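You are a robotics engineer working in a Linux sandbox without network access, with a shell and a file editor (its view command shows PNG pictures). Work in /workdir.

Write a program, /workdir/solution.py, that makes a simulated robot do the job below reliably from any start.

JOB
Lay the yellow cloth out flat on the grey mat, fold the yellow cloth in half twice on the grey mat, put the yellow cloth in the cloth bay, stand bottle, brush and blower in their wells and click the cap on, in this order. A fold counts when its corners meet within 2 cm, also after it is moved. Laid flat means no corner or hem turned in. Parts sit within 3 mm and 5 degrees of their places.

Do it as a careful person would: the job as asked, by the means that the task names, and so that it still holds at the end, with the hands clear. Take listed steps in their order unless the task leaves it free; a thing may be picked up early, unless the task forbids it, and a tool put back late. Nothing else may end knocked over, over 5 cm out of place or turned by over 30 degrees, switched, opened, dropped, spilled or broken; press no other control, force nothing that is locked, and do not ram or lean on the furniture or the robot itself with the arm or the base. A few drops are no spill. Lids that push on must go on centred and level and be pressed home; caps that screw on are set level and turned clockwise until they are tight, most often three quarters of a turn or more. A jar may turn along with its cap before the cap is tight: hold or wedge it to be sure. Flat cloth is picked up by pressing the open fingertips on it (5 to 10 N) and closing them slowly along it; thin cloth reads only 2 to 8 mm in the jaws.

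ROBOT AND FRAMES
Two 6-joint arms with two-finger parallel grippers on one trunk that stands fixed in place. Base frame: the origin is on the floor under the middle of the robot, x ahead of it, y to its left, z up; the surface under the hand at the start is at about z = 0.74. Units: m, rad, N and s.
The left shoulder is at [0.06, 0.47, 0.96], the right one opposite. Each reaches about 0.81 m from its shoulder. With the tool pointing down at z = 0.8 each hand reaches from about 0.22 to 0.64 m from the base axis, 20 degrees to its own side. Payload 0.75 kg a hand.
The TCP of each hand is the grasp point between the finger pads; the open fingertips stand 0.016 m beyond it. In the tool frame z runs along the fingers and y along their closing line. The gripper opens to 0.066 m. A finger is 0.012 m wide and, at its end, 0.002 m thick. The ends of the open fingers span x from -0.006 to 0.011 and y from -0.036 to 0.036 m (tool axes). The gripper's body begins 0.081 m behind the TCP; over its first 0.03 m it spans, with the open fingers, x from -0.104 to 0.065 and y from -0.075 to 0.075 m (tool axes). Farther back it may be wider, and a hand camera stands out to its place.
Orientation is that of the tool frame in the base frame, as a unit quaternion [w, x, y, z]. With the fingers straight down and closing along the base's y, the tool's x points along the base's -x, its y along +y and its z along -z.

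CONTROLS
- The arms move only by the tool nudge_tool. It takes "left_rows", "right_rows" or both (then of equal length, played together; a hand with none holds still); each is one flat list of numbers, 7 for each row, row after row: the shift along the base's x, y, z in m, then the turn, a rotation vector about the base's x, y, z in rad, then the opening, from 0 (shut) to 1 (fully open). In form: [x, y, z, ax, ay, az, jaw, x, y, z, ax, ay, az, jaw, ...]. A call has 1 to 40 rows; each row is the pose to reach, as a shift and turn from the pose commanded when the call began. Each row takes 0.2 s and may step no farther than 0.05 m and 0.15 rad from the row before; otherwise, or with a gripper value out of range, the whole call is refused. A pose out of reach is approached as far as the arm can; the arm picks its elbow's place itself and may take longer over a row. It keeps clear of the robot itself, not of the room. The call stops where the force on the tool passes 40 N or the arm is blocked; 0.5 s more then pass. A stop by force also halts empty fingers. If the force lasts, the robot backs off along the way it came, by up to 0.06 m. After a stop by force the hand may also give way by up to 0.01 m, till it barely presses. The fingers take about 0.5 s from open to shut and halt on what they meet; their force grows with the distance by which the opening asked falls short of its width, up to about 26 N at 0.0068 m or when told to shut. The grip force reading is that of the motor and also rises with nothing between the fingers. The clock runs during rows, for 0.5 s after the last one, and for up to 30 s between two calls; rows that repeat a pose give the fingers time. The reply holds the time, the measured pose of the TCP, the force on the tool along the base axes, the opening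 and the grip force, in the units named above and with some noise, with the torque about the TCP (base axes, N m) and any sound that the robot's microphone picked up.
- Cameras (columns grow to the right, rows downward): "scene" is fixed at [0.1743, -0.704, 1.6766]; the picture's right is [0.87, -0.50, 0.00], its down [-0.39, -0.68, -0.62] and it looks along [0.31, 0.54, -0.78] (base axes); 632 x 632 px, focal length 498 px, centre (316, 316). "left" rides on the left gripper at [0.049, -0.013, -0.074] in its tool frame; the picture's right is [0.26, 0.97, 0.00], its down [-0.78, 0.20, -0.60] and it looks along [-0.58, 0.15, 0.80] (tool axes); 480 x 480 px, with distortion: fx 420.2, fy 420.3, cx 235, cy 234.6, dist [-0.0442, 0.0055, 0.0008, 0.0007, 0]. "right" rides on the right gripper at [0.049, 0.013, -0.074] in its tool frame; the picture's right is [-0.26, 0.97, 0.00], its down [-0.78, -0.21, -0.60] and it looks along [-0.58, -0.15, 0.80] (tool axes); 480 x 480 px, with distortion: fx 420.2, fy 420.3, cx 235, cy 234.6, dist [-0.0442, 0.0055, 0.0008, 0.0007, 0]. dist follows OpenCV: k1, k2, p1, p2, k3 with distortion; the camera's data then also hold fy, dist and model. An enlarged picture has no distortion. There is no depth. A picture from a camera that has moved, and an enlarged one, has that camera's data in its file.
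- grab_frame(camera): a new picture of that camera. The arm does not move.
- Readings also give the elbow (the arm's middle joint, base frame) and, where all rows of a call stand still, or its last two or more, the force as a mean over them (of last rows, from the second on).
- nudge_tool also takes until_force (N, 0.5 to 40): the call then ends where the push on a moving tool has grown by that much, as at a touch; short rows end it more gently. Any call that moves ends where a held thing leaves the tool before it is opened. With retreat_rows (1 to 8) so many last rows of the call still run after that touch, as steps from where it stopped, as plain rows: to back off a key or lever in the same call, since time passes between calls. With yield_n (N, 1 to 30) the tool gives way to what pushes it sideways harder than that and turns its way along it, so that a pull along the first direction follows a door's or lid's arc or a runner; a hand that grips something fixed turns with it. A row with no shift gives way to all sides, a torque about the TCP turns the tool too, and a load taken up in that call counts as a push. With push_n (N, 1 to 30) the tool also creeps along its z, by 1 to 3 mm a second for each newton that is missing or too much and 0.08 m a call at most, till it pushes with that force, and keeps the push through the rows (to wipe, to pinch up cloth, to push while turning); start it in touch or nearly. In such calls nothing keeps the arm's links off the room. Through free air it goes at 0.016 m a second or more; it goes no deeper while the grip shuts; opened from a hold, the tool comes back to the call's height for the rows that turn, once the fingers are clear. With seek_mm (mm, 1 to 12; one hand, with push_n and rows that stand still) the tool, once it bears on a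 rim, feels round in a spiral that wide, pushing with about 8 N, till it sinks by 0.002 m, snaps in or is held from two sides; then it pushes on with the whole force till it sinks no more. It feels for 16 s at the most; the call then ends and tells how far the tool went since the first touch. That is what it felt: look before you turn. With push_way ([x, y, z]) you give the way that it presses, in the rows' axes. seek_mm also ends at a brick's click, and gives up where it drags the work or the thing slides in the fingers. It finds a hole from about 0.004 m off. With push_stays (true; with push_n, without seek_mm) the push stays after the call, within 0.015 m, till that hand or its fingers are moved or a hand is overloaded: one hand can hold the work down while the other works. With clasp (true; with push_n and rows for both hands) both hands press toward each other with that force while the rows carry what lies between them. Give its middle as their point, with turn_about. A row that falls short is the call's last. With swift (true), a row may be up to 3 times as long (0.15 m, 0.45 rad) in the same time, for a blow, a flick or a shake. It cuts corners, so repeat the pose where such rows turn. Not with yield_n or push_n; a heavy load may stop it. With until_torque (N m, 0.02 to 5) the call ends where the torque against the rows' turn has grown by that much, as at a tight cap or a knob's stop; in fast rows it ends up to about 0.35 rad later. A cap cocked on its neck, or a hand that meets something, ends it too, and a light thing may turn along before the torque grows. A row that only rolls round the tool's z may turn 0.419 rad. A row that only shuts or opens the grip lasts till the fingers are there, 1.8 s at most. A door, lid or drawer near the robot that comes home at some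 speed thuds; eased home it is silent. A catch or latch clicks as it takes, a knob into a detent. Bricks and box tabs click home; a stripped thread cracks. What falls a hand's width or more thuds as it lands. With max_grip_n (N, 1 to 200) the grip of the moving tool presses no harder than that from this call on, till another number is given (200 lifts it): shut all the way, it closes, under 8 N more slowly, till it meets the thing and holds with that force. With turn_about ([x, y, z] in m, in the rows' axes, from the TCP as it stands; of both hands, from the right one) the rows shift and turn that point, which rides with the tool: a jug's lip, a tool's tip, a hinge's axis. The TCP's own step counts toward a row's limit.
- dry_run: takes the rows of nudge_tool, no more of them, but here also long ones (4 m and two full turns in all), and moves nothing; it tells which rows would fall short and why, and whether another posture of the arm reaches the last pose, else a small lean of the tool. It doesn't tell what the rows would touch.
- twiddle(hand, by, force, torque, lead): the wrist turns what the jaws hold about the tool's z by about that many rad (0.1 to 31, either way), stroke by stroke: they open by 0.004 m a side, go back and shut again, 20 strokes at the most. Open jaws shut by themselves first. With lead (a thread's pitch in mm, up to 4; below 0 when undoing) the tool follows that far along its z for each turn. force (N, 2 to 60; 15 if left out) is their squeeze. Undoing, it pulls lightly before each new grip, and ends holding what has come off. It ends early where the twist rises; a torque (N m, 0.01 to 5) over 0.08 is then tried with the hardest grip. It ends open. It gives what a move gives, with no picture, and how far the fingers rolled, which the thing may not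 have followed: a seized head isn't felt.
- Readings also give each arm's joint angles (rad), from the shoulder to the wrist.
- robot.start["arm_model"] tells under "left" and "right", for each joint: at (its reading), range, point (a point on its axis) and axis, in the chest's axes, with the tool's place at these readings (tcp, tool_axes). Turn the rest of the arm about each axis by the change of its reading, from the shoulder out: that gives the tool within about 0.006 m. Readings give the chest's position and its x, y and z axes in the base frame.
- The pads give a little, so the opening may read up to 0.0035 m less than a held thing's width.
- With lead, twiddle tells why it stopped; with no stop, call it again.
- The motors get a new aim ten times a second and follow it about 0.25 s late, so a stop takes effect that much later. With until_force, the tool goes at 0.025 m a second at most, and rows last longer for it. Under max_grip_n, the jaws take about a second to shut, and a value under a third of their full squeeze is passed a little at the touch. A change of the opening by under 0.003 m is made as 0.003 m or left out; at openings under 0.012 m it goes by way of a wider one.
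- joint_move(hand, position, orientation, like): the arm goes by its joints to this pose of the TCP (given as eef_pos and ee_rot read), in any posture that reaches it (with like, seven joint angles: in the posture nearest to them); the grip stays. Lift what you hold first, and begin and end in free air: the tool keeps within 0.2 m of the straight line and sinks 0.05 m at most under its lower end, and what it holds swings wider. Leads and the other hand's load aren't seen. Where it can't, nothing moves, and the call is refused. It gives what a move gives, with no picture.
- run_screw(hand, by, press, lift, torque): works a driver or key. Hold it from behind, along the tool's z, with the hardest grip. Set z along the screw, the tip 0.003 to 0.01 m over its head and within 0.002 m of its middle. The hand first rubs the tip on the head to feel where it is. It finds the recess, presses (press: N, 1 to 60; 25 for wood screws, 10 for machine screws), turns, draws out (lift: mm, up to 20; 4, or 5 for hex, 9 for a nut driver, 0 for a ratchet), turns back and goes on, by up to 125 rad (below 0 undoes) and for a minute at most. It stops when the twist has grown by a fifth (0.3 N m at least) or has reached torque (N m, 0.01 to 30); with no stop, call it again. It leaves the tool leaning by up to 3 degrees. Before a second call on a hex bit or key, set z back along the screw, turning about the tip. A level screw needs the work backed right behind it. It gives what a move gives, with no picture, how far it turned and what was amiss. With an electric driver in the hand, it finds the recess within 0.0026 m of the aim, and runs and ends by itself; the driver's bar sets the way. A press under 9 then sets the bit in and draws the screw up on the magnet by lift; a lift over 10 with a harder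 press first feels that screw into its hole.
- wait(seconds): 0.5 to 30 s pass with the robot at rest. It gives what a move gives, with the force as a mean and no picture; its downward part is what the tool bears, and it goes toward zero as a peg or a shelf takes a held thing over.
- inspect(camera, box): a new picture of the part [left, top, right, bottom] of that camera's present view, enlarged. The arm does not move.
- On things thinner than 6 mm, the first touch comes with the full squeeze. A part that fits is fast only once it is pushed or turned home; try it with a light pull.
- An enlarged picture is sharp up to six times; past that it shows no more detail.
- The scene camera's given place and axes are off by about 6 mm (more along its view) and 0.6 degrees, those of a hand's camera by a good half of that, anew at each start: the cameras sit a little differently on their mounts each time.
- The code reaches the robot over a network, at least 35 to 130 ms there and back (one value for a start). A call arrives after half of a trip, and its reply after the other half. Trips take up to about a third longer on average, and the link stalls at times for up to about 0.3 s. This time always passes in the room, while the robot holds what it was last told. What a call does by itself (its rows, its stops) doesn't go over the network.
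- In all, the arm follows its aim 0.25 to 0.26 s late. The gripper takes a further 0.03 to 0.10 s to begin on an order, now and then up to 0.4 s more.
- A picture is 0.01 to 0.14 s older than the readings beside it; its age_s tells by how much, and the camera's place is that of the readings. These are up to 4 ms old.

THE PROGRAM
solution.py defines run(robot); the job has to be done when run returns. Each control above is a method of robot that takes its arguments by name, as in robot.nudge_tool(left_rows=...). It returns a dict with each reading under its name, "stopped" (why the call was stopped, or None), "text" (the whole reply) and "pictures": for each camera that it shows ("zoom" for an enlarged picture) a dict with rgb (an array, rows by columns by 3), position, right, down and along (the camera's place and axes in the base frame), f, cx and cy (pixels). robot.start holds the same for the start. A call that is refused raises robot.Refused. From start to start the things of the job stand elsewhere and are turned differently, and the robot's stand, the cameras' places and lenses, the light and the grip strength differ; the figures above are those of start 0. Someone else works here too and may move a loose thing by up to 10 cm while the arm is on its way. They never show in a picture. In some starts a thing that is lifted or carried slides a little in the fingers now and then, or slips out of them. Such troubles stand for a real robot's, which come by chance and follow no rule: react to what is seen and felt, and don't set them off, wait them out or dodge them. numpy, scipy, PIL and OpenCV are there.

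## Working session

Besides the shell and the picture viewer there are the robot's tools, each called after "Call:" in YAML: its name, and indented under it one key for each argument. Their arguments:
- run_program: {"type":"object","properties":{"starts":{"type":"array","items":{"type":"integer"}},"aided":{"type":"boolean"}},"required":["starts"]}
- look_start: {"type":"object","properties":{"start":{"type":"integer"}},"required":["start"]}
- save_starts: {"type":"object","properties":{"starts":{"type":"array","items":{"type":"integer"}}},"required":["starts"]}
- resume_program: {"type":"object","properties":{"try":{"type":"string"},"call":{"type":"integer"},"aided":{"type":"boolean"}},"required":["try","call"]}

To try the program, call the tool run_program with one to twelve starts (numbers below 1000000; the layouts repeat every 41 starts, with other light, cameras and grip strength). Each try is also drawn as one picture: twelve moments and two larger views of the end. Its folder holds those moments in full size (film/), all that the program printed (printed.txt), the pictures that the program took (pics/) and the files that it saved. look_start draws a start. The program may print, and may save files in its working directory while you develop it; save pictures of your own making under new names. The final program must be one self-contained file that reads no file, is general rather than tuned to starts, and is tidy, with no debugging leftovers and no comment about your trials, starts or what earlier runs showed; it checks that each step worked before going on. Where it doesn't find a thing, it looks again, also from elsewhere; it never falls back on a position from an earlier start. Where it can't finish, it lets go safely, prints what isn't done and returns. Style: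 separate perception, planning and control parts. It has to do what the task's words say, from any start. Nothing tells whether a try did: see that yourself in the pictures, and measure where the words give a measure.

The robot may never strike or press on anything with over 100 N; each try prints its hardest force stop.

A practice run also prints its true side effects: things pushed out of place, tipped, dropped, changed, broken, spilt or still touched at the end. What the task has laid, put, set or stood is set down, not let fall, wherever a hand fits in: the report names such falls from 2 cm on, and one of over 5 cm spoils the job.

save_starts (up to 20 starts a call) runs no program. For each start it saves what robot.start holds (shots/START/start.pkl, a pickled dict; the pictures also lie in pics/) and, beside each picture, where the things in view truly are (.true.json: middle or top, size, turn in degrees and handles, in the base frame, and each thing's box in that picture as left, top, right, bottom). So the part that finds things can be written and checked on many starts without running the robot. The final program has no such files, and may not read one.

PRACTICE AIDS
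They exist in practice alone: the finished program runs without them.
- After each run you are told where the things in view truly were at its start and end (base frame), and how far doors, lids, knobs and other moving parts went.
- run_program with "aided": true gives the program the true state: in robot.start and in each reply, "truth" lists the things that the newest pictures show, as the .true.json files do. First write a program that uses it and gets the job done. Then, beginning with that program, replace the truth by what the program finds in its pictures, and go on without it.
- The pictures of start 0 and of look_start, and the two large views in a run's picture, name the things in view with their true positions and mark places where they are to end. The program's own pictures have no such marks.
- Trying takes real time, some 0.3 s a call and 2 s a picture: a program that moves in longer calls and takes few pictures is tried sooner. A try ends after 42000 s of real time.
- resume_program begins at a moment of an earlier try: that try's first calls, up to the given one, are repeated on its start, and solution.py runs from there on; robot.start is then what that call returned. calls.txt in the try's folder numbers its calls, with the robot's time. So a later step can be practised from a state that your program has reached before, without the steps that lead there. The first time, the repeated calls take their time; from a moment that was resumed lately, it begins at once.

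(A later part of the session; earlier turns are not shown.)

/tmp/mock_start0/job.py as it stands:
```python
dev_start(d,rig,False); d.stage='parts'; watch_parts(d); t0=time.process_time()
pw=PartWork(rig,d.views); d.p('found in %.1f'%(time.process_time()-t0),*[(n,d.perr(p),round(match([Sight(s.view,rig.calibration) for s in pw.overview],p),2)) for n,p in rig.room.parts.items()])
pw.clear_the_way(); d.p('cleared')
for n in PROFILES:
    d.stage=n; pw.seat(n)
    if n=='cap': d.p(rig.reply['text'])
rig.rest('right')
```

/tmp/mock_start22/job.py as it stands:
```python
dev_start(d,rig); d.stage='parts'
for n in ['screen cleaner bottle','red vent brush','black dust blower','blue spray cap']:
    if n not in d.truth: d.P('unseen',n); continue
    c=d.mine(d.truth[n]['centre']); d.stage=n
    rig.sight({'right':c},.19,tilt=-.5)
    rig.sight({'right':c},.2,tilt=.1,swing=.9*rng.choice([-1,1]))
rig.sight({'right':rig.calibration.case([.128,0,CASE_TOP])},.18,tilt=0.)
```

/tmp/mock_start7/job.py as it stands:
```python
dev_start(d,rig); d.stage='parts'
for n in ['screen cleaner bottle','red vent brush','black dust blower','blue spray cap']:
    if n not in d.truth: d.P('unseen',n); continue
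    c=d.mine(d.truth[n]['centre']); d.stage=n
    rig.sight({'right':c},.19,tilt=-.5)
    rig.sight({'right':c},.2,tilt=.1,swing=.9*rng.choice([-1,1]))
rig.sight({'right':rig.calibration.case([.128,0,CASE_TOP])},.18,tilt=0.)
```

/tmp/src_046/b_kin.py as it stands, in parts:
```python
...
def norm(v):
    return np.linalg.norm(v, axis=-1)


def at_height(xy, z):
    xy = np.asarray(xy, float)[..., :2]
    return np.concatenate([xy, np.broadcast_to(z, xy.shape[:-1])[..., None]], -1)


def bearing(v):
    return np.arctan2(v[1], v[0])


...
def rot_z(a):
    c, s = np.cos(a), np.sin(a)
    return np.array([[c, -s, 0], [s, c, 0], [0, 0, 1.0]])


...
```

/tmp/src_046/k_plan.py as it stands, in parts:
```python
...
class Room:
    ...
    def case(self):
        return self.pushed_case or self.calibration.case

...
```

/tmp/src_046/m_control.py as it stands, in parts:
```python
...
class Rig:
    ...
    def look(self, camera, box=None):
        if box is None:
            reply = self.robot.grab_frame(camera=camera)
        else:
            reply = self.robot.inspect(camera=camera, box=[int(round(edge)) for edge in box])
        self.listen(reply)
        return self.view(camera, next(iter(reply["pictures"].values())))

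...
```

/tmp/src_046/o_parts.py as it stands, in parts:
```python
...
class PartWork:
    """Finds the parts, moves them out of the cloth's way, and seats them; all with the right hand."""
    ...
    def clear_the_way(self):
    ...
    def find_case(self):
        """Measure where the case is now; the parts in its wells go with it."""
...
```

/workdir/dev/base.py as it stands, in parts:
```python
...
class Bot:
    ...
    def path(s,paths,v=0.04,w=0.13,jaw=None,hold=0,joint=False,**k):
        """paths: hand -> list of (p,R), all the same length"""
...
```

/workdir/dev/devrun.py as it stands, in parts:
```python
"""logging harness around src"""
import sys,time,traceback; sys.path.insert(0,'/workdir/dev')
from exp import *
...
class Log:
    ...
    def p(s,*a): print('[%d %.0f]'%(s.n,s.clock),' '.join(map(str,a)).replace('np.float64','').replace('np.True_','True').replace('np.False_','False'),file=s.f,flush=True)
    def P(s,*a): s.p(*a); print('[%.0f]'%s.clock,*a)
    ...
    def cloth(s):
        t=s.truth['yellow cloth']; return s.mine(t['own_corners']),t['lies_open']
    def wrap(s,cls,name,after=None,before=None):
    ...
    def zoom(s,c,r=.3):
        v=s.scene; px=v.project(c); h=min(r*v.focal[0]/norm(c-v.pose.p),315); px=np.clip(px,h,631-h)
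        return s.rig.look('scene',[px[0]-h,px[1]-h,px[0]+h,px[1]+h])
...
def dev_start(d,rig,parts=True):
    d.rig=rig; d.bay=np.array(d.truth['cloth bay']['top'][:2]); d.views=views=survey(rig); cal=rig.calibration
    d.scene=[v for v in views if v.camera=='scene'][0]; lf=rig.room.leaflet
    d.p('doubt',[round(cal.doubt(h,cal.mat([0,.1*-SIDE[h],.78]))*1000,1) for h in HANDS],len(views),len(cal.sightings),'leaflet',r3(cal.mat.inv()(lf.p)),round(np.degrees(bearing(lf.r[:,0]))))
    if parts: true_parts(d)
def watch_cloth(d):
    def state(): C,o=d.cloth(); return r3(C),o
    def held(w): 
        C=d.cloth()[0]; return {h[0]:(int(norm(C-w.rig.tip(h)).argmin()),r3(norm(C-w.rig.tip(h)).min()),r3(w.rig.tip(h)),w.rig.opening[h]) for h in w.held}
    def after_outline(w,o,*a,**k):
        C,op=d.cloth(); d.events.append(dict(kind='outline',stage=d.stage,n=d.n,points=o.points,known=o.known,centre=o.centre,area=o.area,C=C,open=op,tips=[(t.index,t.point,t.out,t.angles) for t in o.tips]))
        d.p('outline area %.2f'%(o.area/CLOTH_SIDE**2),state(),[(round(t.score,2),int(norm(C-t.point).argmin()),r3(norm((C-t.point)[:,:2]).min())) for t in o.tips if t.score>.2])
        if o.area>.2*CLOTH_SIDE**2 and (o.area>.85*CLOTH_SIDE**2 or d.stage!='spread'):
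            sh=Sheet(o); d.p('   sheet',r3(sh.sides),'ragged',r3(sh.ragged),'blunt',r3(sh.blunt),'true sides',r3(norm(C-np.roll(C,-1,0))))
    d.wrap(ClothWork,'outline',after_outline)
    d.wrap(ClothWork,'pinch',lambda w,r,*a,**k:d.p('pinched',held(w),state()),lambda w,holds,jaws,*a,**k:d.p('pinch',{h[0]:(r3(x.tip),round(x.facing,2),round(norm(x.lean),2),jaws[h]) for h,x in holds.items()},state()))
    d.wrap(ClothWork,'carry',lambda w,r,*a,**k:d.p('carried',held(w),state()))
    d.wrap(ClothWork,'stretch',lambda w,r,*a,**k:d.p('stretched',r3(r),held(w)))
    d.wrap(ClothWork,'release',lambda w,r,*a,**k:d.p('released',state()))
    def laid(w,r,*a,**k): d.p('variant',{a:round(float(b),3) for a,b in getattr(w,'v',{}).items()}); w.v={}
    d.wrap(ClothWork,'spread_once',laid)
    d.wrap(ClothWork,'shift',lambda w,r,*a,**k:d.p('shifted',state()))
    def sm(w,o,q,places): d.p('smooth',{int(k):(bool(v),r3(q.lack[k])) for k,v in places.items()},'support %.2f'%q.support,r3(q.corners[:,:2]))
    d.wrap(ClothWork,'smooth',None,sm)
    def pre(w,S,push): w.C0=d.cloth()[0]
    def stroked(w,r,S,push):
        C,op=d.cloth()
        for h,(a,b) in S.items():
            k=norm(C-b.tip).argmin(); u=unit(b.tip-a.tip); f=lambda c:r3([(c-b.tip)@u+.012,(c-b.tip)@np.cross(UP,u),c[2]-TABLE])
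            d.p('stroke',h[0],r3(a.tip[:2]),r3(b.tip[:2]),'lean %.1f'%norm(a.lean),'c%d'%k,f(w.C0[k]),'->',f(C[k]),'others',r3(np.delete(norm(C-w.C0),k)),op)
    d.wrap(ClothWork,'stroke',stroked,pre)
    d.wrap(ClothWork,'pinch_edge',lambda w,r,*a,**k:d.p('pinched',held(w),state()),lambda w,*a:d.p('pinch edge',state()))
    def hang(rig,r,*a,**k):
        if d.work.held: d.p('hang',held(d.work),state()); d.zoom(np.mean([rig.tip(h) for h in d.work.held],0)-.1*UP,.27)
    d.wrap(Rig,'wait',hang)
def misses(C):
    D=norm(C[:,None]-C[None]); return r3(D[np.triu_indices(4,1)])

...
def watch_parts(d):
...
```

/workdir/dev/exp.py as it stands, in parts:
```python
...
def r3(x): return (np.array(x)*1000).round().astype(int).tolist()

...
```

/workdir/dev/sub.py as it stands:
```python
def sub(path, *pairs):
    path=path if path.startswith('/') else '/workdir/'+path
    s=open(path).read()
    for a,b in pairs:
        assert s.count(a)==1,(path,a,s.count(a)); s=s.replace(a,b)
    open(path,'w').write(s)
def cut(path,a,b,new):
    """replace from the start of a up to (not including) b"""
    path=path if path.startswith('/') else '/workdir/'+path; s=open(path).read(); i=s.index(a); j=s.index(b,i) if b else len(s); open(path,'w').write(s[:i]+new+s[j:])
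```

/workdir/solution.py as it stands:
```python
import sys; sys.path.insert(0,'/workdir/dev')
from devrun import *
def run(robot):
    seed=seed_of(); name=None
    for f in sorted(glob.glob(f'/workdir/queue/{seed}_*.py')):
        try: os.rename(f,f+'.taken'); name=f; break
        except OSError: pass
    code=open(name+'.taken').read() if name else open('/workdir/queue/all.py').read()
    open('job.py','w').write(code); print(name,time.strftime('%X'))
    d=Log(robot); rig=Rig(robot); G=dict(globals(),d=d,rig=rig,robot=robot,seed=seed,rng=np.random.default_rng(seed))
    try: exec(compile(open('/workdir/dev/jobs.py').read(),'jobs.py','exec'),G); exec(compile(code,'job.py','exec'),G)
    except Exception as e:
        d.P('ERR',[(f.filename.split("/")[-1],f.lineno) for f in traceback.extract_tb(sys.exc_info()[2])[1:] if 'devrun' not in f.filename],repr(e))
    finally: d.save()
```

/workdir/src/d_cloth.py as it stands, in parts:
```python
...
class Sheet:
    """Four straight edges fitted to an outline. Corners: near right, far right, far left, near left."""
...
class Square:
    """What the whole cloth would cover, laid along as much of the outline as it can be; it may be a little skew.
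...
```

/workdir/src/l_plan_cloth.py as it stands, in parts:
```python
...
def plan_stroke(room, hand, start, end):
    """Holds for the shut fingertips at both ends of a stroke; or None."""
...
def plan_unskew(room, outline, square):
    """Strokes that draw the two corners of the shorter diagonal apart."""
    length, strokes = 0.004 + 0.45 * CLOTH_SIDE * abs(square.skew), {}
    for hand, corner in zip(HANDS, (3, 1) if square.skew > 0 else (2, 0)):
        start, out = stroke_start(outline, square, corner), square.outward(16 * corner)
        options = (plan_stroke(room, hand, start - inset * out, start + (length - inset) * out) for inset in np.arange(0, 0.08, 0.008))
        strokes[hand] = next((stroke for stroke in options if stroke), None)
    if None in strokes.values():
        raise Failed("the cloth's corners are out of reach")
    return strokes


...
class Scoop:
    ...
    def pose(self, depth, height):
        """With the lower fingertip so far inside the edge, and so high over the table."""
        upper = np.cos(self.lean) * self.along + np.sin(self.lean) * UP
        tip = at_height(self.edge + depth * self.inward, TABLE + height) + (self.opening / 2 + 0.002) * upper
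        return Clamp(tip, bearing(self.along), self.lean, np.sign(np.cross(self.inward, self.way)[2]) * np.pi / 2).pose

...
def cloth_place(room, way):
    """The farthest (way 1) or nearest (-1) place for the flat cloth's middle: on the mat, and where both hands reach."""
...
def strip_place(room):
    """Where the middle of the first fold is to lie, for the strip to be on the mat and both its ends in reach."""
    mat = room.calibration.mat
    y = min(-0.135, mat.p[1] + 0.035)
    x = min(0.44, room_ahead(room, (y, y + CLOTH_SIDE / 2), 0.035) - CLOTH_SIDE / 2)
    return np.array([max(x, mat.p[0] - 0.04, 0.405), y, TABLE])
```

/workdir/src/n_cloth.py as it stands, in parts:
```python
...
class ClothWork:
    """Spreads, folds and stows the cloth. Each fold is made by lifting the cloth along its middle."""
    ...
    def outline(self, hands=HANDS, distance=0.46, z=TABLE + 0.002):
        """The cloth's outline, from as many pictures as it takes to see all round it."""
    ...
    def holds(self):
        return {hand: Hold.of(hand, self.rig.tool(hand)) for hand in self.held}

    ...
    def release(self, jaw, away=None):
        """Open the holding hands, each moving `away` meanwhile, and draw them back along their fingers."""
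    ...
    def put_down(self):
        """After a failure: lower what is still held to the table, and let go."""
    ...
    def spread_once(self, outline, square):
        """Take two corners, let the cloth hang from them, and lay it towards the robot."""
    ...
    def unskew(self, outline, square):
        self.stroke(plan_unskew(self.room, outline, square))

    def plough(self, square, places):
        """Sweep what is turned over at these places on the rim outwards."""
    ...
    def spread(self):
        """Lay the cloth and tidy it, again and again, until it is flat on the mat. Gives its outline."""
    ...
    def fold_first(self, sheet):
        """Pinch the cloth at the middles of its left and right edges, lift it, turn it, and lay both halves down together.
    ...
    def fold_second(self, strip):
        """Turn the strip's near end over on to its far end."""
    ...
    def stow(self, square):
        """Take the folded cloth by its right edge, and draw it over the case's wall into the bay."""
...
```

```bash
cd /workdir/dev; cat > /tmp/e2.py <<'E'
import sys; sys.path.insert(0,'/workdir/dev')
from sub import *
sub('src/l_plan_cloth.py',("plan_stroke(room, hand, start - inset * out, start + (length - inset) * out) for inset in np.arange(0, 0.08, 0.008))",
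 "plan_stroke(room, hand, start - inset * AHEAD, start + length * out - inset * AHEAD) for inset in np.arange(0, 0.08, 0.008))"))
cut('dev/devrun.py','def watch_cloth(d):','def misses(C):','''def true_shape(C):
    """side lengths, skew in degrees, heights"""
    K=C[np.argsort([bearing(c-C.mean(0)) for c in C])]; D=norm((K[:2]-K[2:])[:,:2])
    return 'sides',r3(norm((K-np.roll(K,-1,0))[:,:2])),'skew %.1f'%np.degrees((D[0]-D[1])/CLOTH_SIDE/2**.5),'z',r3(K[:,2]-TABLE),'at',r3(C.mean(0)[:2])
def watch_cloth(d):
    def state(): C,o=d.cloth(); return r3(C),o
    def held(w): 
        C=d.cloth()[0]; return {h[0]:(int(norm(C-w.rig.tip(h)).argmin()),r3(norm(C-w.rig.tip(h)).min()),r3(w.rig.tip(h)),w.rig.opening[h]) for h in w.held}
    d.held=held
    def after_outline(w,o,*a,**k):
        C,op=d.cloth(); d.events.append(dict(kind='outline',stage=d.stage,n=d.n,points=o.points,known=o.known,centre=o.centre,area=o.area,C=C,open=op,tips=[(t.index,t.point,t.out,t.angles) for t in o.tips]))
        if d.stage=='spread' and o.area>.7*CLOTH_SIDE**2: d.p('outline area %.2f'%(o.area/CLOTH_SIDE**2),'open',op,*true_shape(C))
        else: d.p('outline area %.2f'%(o.area/CLOTH_SIDE**2),state(),[(round(t.score,2),int(norm(C-t.point).argmin()),r3(norm((C-t.point)[:,:2]).min())) for t in o.tips if t.score>.2])
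        if d.stage!='spread':
            sh=Sheet(o); d.p('   sheet',r3(sh.sides),'ragged',r3(sh.ragged),'blunt',r3(sh.blunt))
    d.wrap(ClothWork,'outline',after_outline)
    d.wrap(Square,'faults',lambda q,r,a:d.p('   square support %.2f skew %.1f'%(q.support,np.degrees(q.skew)),'corners',r3(q.lack[::16]),'faults',{int(k):r3(q.lack[k]) for k in r}))
    d.wrap(ClothWork,'pinch',lambda w,r,*a,**k:d.p('pinched',held(w),state()),lambda w,holds,jaws,*a,**k:d.p('pinch',{h[0]:(r3(x.tip),round(x.facing,2),round(norm(x.lean),2),jaws[h]) for h,x in holds.items()}))
    d.wrap(ClothWork,'carry',lambda w,r,*a,**k:d.p('carried',held(w),state()))
    d.wrap(ClothWork,'stretch',lambda w,r,*a,**k:d.p('stretched',r3(r),held(w)))
    d.wrap(ClothWork,'release',lambda w,r,*a,**k:d.p('released',state()))
    def laid(w,r,*a,**k): d.p('ACT spread_once',{a:round(float(b),3) for a,b in getattr(w,'v',{}).items()},'fullness',w.fullness,'travel',w.travel); w.v={}
    d.wrap(ClothWork,'spread_once',laid)
    d.wrap(ClothWork,'draw',lambda w,r,o,q,m:d.p('ACT draw',r3((m-q.pose.p)[:2])))
    d.wrap(ClothWork,'unskew',lambda w,r,o,q:d.p('ACT unskew'))
    d.wrap(ClothWork,'plough',lambda w,r,q,p:d.p('ACT plough',[int(x) for x in p],'lean',w.plough_lean))
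    d.wrap(ClothWork,'stroke',None,lambda w,S:d.p('stroke',{h[0]:(r3(a.tip[:2]),r3(b.tip[:2]),round(norm(a.lean),2)) for h,(a,b) in S.items()}))
    d.wrap(ClothWork,'pinch_edge',lambda w,r,*a,**k:d.p('pinched',held(w),state()),lambda w,*a:d.p('pinch edge',state()))
    d.wrap(ClothWork,'scoop',lambda w,r,h,s:(d.p('scooped',h,r3(w.rig.tip(h)),w.rig.opening[h],state()),w.rig.look(h)))
    def hang(rig,r,*a,**k):
        if d.work.held: d.p('hang',held(d.work),state()); d.zoom(np.mean([rig.tip(h) for h in d.work.held],0)-.1*UP,.27)
    d.wrap(Rig,'wait',hang)
''')
E
python /tmp/e2.py; cp jobs.py jobs_old.py; cat > jobs.py <<'E'
class TimeUp(Exception): pass
def begin(limit=600,parts=False):
    global w,pw
    dev_start(d,rig,False); robot.rig=rig
    if parts: watch_parts(d)
    pw=PartWork(rig,d.views); pw.clear_the_way(); d.p('cleared')
    w=d.work=ClothWork(rig); watch_cloth(d); d.limit=limit
    w.rounds=30; w.travel=.34; w.fullness=1.15; w.plough_lean=.02; w.lead=-.003; w.beyond=0.; w.wider=0.; w.high=.02
    o0=w.outline
    def lim(*a,**kw):
        o=w.last=o0(*a,**kw)
        if d.stage=='spread' and d.clock>d.limit: raise TimeUp
        return o
    w.outline=lim
def rel():
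    C=d.cloth()[0]; return r3(C-C.mean(0)*[1,1,0]-[0,0,TABLE])
def pairs(sh):
    """far and near corner pairs of a strip, lower one first"""
    K=d.cloth()[0]; order=np.argsort(K@sh.ahead); return [p[np.argsort(K[p,2])] for p in (order[2:],order[:2])]
def f1(o):
    d.stage='f1'; C0=d.cloth()[0]; w.fold_first(Sheet(o)); o=w.outline(distance=.38); sh=Sheet(o); K=d.cloth()[0]; R=np.array([sh.ahead,sh.across,UP]).T
    d.P('f1 lead',w.lead,'top-bottom far/near',*[r3((K[p[1]]-K[p[0]])@R) for p in pairs(sh)],'sheet',r3(sh.sides),r3(sh.ragged),r3(sh.blunt),d.n); return o,max(norm(K[p[0]]-K[p[1]]) for p in pairs(sh))
def f2(o,truth=True):
    d.stage='f2'; sh=Sheet(o); far,near=pairs(sh); K0=d.cloth()[0]; R=np.array([sh.ahead,sh.across,UP]).T
    def show(what):
        K=d.cloth()[0]; m=K0[far].mean(0)*[1,1,0]+[0,0,TABLE]; d.p(what,'far',r3((K[far]-m)@R),'near',r3((K[near]-m)@R),[rig.opening[h] for h in HANDS])
    def shift(strip,flips):
        [rig.look(h) for h in HANDS]; show('late'); moved=at_height((d.cloth()[0]-K0)[far].mean(0),0); d.events.append(dict(kind='late',n=d.n,corners=strip.corners,moved=moved,C=d.cloth()[0],far=far)); d.p('far end moved',r3(moved))
        return moved if truth else LEVEL
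    def let_out(scoops):
        [rig.look(h) for h in HANDS]; d.zoom(rig.tip('left')-.06*AHEAD-.06*LEFTWARD,.17); show('down'); ClothWork.let_out(w,scoops); rig.look('left'); show('out')
    w.far_end_shift=shift; w.let_out=let_out
    w.fold_second(sh); o=w.outline(distance=.3); K=d.cloth()[0]; sh=Sheet(o); d.zoom(o.centre,.13)
    d.P('f2',(w.beyond,w.wider,w.high),'max',max(misses(K)),'near-far',r3((K[near].mean(0)-K[far].mean(0))@R),'sheet',r3(sh.sides),r3(sh.ragged),r3(sh.blunt),d.n); return o,max(misses(K))/1000
def st(o):
    d.stage='st'; pw.find_case(); w.stow(Sheet(o)); o=w.outline(['right'],.3,BAY_FLOOR+.004); d.P('st max',max(misses(d.cloth()[0])),r3(rig.room.case.inv()(d.cloth()[0]).mean(0)),'outline',r3(np.abs(rig.room.case.inv()(o.points))[:,:2].max(0))); rig.room.bay_filled=True; return o
def guarded(f,*a):
    try: return f(*a)
    except Failed as e:
        d.P('FAILED',d.stage,e,[x.name for x in traceback.extract_tb(sys.exc_info()[2])[1:] if 'devrun' not in x.filename][-4:])
        try: w.put_down()
        except Failed as e2: d.P('put down failed',e2); w.release(.6)
E
cat > /workdir/queue/all.py <<'E'
S=[1,3,6,9,15,17,21,23,25,27,33,39]; k=S.index(seed) if seed in S else 0
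begin(430)
w.fullness=[1.0,1.25,1.6][k%3]; w.plough_lean=[0,.04][k//3%2]; w.lead=[-.003,0.][k%2]
d.P('cfg',w.fullness,w.plough_lean)
while True:
    d.stage='spread'; t=d.clock
    try: o=w.spread(); d.P('FLAT after %d'%(d.clock-t),d.cloth()[1],*true_shape(d.cloth()[0]))
    except TimeUp: o=w.last; d.P('timeup',d.cloth()[1],*true_shape(d.cloth()[0]))
    if o.area<.9*CLOTH_SIDE**2: break
    r=guarded(f1,o)
    if r and r[1]<.035:
        r=guarded(f2,r[0])
        if r and r[1]<.04: guarded(st,r[0]); break
    if d.clock>d.limit-120: break
    w.worn=[]
E
cd /workdir; timeout 500 python dev/mock.py 1 /workdir/solution.py 2>&1 | tail -20 | cut -c1-300; tail -30 /tmp/mock_start1/log.txt | cut -c1-200
```

```text
clearing the way: the bottle is not to be seen
clearing the way: the brush is not to be seen
clearing the way: the brush is not to be seen
clearing the way: the brush is not to be seen
clearing the way: the brush is not to be seen
clearing the way: the brush is not to be seen
clearing the way: the blower is not to be seen
clearing the way: the blower is not to be seen
clearing the way: the blower is not to be seen
clearing the way: the blower is not to be seen
clearing the way: the blower is not to be seen
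clearing the way: the cap is not to be seen
clearing the way: the cap is not to be seen
clearing the way: the cap is not to be seen
clearing the way: the cap is not to be seen
clearing the way: the cap is not to be seen
[569] cfg 1.0 0
[572] timeup 0.21 sides [123, 199, 119, 108] skew -4.6 z [1, 1, 1, 10] at [517, 273]
real 37
sim 572 calls 342
[19 27] doubt [(15.9), (5.7)] 15 3 leaflet [225, -30, 0] -8
[339 569] cleared
[339 569] cfg 1.0 0
[342 572] outline area 0.17 ([[432, 294, 750], [498, 209, 741], [621, 210, 741], [515, 379, 741]], 0.21) [((1.0), 2, 2), ((1.0), 3, 5), ((0.9), 0, 5)]
[342 572] timeup 0.21 sides [123, 199, 119, 108] skew -4.6 z [1, 1, 1, 10] at [517, 273]
```

```bash
cd /workdir; sed -i "s/    pw=PartWork(rig,d.views); pw.clear_the_way(); d.p('cleared')/    pw=PartWork(rig,d.views); os.environ.get('MOCK') or pw.clear_the_way(); d.p('cleared')/" dev/jobs.py
cat > queue/1_m.py <<'E'
begin(430); d.stage='spread'
def rect(c,a,b,yaw=0): return c+np.array([[-a,-b,0],[a,-b,0],[a,b,0],[-a,b,0]])/2@rot_z(yaw).T
S=CLOTH_SIDE; robot.poly=rect(cloth_place(rig.room,-1)-.02*AHEAD,S,S); w.middle=robot.poly.mean(0); w.rounds=2
try: w.spread()
except Failed as e: print(e)
o=w.outline(); q=Square(o); w.plough(q,[0,48]); q.skew=.03; w.unskew(o,q); w.spread_once(o,q)
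r=guarded(f1,o); robot.poly=rect(strip_place(rig.room)+.07*LEFTWARD,S,STRIP_WIDTH); o=w.outline()
r=guarded(f2,o); robot.poly=rect(strip_place(rig.room)+.07*LEFTWARD+.078*AHEAD,.155,STRIP_WIDTH); o=w.outline()
pw.find_case=lambda:0; guarded(st,o)
E
timeout 500 python dev/mock.py 1 /workdir/solution.py 2>&1 | tail -20 | cut -c1-300; grep -v carried /tmp/mock_start1/log.txt | cut -c1-170 | head -40; rm -f queue/*.taken
```

```text
== start 1
/workdir/queue/1_m.py 16:55:35
the cloth does not lie flat
[158] f1 lead -0.003 top-bottom far/near [-13, -88, 73] [222, 512, 7] sheet [312, 312, 312, 312] 2 [1, 1, 1, 1] 105
[221] f2 (0.0, 0.0, 0.02) max 607 near-far [-38, 312, -30] sheet [312, 150, 312, 152] 2 [1, 1, 1, 1] 159
[252] st max 903 [64, 344, 756] outline [114, 474]
real 16
sim 252 calls 179
[19 27] doubt [(15.9), (5.7)] 15 3 leaflet [225, -30, 0] -8
[19 27] cleared
[25 35] outline area 1.00 open 0.21 sides [123, 199, 119, 108] skew -4.6 z [1, 1, 1, 10] at [517, 273]
[25 35]    square support 0.99 skew 0.0 corners [2, 2, 3, 3] faults {}
[25 35] stroke {'l': ([556, 47], [609, 49], (0.8)), 'r': ([564, -224], [617, -224], (0.16))}
[33 48] ACT draw [53, 0]
[39 53] outline area 1.00 open 0.21 sides [432, 199, 119, 547] skew 51.7 z [70, 1, 1, 10] at [546, 165]
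[39 53]    square support 0.99 skew 0.0 corners [2, 2, 3, 3] faults {}
[39 53] stroke {'l': ([556, 48], [608, 49], (0.8)), 'r': ([562, -224], [616, -225], (0.16))}
[47 65] ACT draw [53, 0]
[53 70] outline area 1.00 open 0.21 sides [304, 307, 119, 547] skew 44.5 z [70, 52, 1, 10] at [537, 133]
[61 86] ACT plough [0, 48] lean 0.02
[61 86] stroke {'l': ([289, 48], [284, 54], (0.0)), 'r': ([563, -223], [568, -229], (0.0))}
[69 97] ACT unskew
[72 101] pinch {'l': ([280, 61, 740], (-2.34), (0.0), 0.55), 'r': ([280, -236, 740], (2.36), (0.0), 0.55)}
[78 108] pinched {'l': (0, 282, [277, 59, 742], 0.003), 'r': (1, 8, [274, -241, 737], 0.003)} ([[432, 294, 750], [274, -234, 736], [572, -222, 812], [515, 379, 741]], 0.2
[80 114] hang {'l': (1, 281, [618, 55, 1072], 0.003), 'r': (1, 6, [613, -231, 1088], 0.003)} ([[432, 294, 750], [612, -225, 1091], [572, -222, 812], [515, 379, 741]], 0.2
[84 122] released ([[432, 294, 750], [281, -215, 721], [572, -222, 812], [515, 379, 741]], 0.21)
[84 122] ACT spread_once {'flip': 0.0, 'span': 0.287, 'l': 1.0, 'r': 1.0} fullness 1.15 travel 0.34
[85 130] pinch {'l': ([424, 57, 740], (-1.57), (0.0), 0.55), 'r': ([424, -233, 740], (-1.57), (0.0), 0.55)}
[91 136] pinched {'l': (0, 6, [423, 56, 742], 0.003), 'r': (1, 7, [421, -237, 735], 0.003)} ([[420, 61, 741], [421, -231, 734], [572, -222, 812], [515, 379, 741]], 0.21)
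[94 143] hang {'l': (0, 5, [294, 43, 913], 0.003), 'r': (1, 14, [582, 40, 918], 0.003)} ([[291, 47, 911], [575, 50, 923], [572, -222, 812], [515, 379, 741]], 0.21)
[98 150] released ([[293, -133, 734], [585, -133, 739], [572, -222, 812], [515, 379, 741]], 0.21)
[105 158] outline area 0.99 ([[293, -133, 734], [585, -133, 739], [572, -222, 812], [515, 379, 741]], 0.21) [((1.0), 0, 113), ((1.0), 2, 23), ((1.0), 1, 201), ((1.0), 0, 
[105 158]    sheet [312, 312, 312, 312] ragged 2 blunt [1, 1, 1, 1]
[105 158] f1 lead -0.003 top-bottom far/near [-13, -88, 73] [222, 512, 7] sheet [312, 312, 312, 312] 2 [1, 1, 1, 1] 105
[108 159] outline area 0.49 ([[293, -133, 734], [585, -133, 739], [572, -222, 812], [515, 379, 741]], 0.21) [((1.0), 0, 12), ((1.0), 1, 12), ((1.0), 1, 143), ((1.0), 0, 1
[108 159]    sheet [312, 151, 314, 150] ragged 2 blunt [0, 1, 2, 0]
[123 179] scooped left [313, -5, 747] 0.003 ([[305, -2, 745], [585, -133, 739], [572, -222, 812], [515, 379, 741]], 0.21)
[136 195] scooped right [300, -115, 739] 0.003 ([[294, -116, 733], [585, -133, 739], [572, -222, 812], [515, 379, 741]], 0.21)
[141 201] late far [[6, 44, -1], [-6, -44, 72]] near [[-39, 64, 68], [-67, 556, 1]] [0.003, 0.003]
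[141 201] far end moved [0, 0, 0]
[147 205] down far [[6, 44, -1], [-6, -44, 72]] near [[-9, 68, 10], [-67, 556, 1]] [0.003, 0.003]
[151 210] out far [[6, 44, -1], [-6, -44, 72]] near [[-9, 68, 10], [-67, 556, 1]] [(0.0198), (0.0198)]
[158 221] outline area 0.48 ([[570, -109, 750], [585, -133, 739], [572, -222, 812], [515, 379, 741]], 0.21) [((1.0), 0, 287), ((1.0), 1, 13), ((1.0), 0, 122), ((1.0), 0, 
[158 221]    sheet [312, 150, 312, 152] ragged 2 blunt [1, 1, 1, 1]
[159 221] f2 (0.0, 0.0, 0.02) max 607 near-far [-38, 312, -30] sheet [312, 150, 312, 152] 2 [1, 1, 1, 1] 159
[163 226] outline area 0.24 ([[570, -109, 750], [585, -133, 739], [572, -222, 812], [515, 379, 741]], 0.21) [((1.0), 0, 133), ((1.0), 1, 12), ((1.0), 0, 122), ((0.99), 0,
[163 226]    sheet [154, 150, 156, 151] ragged 2 blunt [1, 1, 1, 2]
[163 226] pinch edge ([[570, -109, 750], [585, -133, 739], [572, -222, 812], [515, 379, 741]], 0.21)
```

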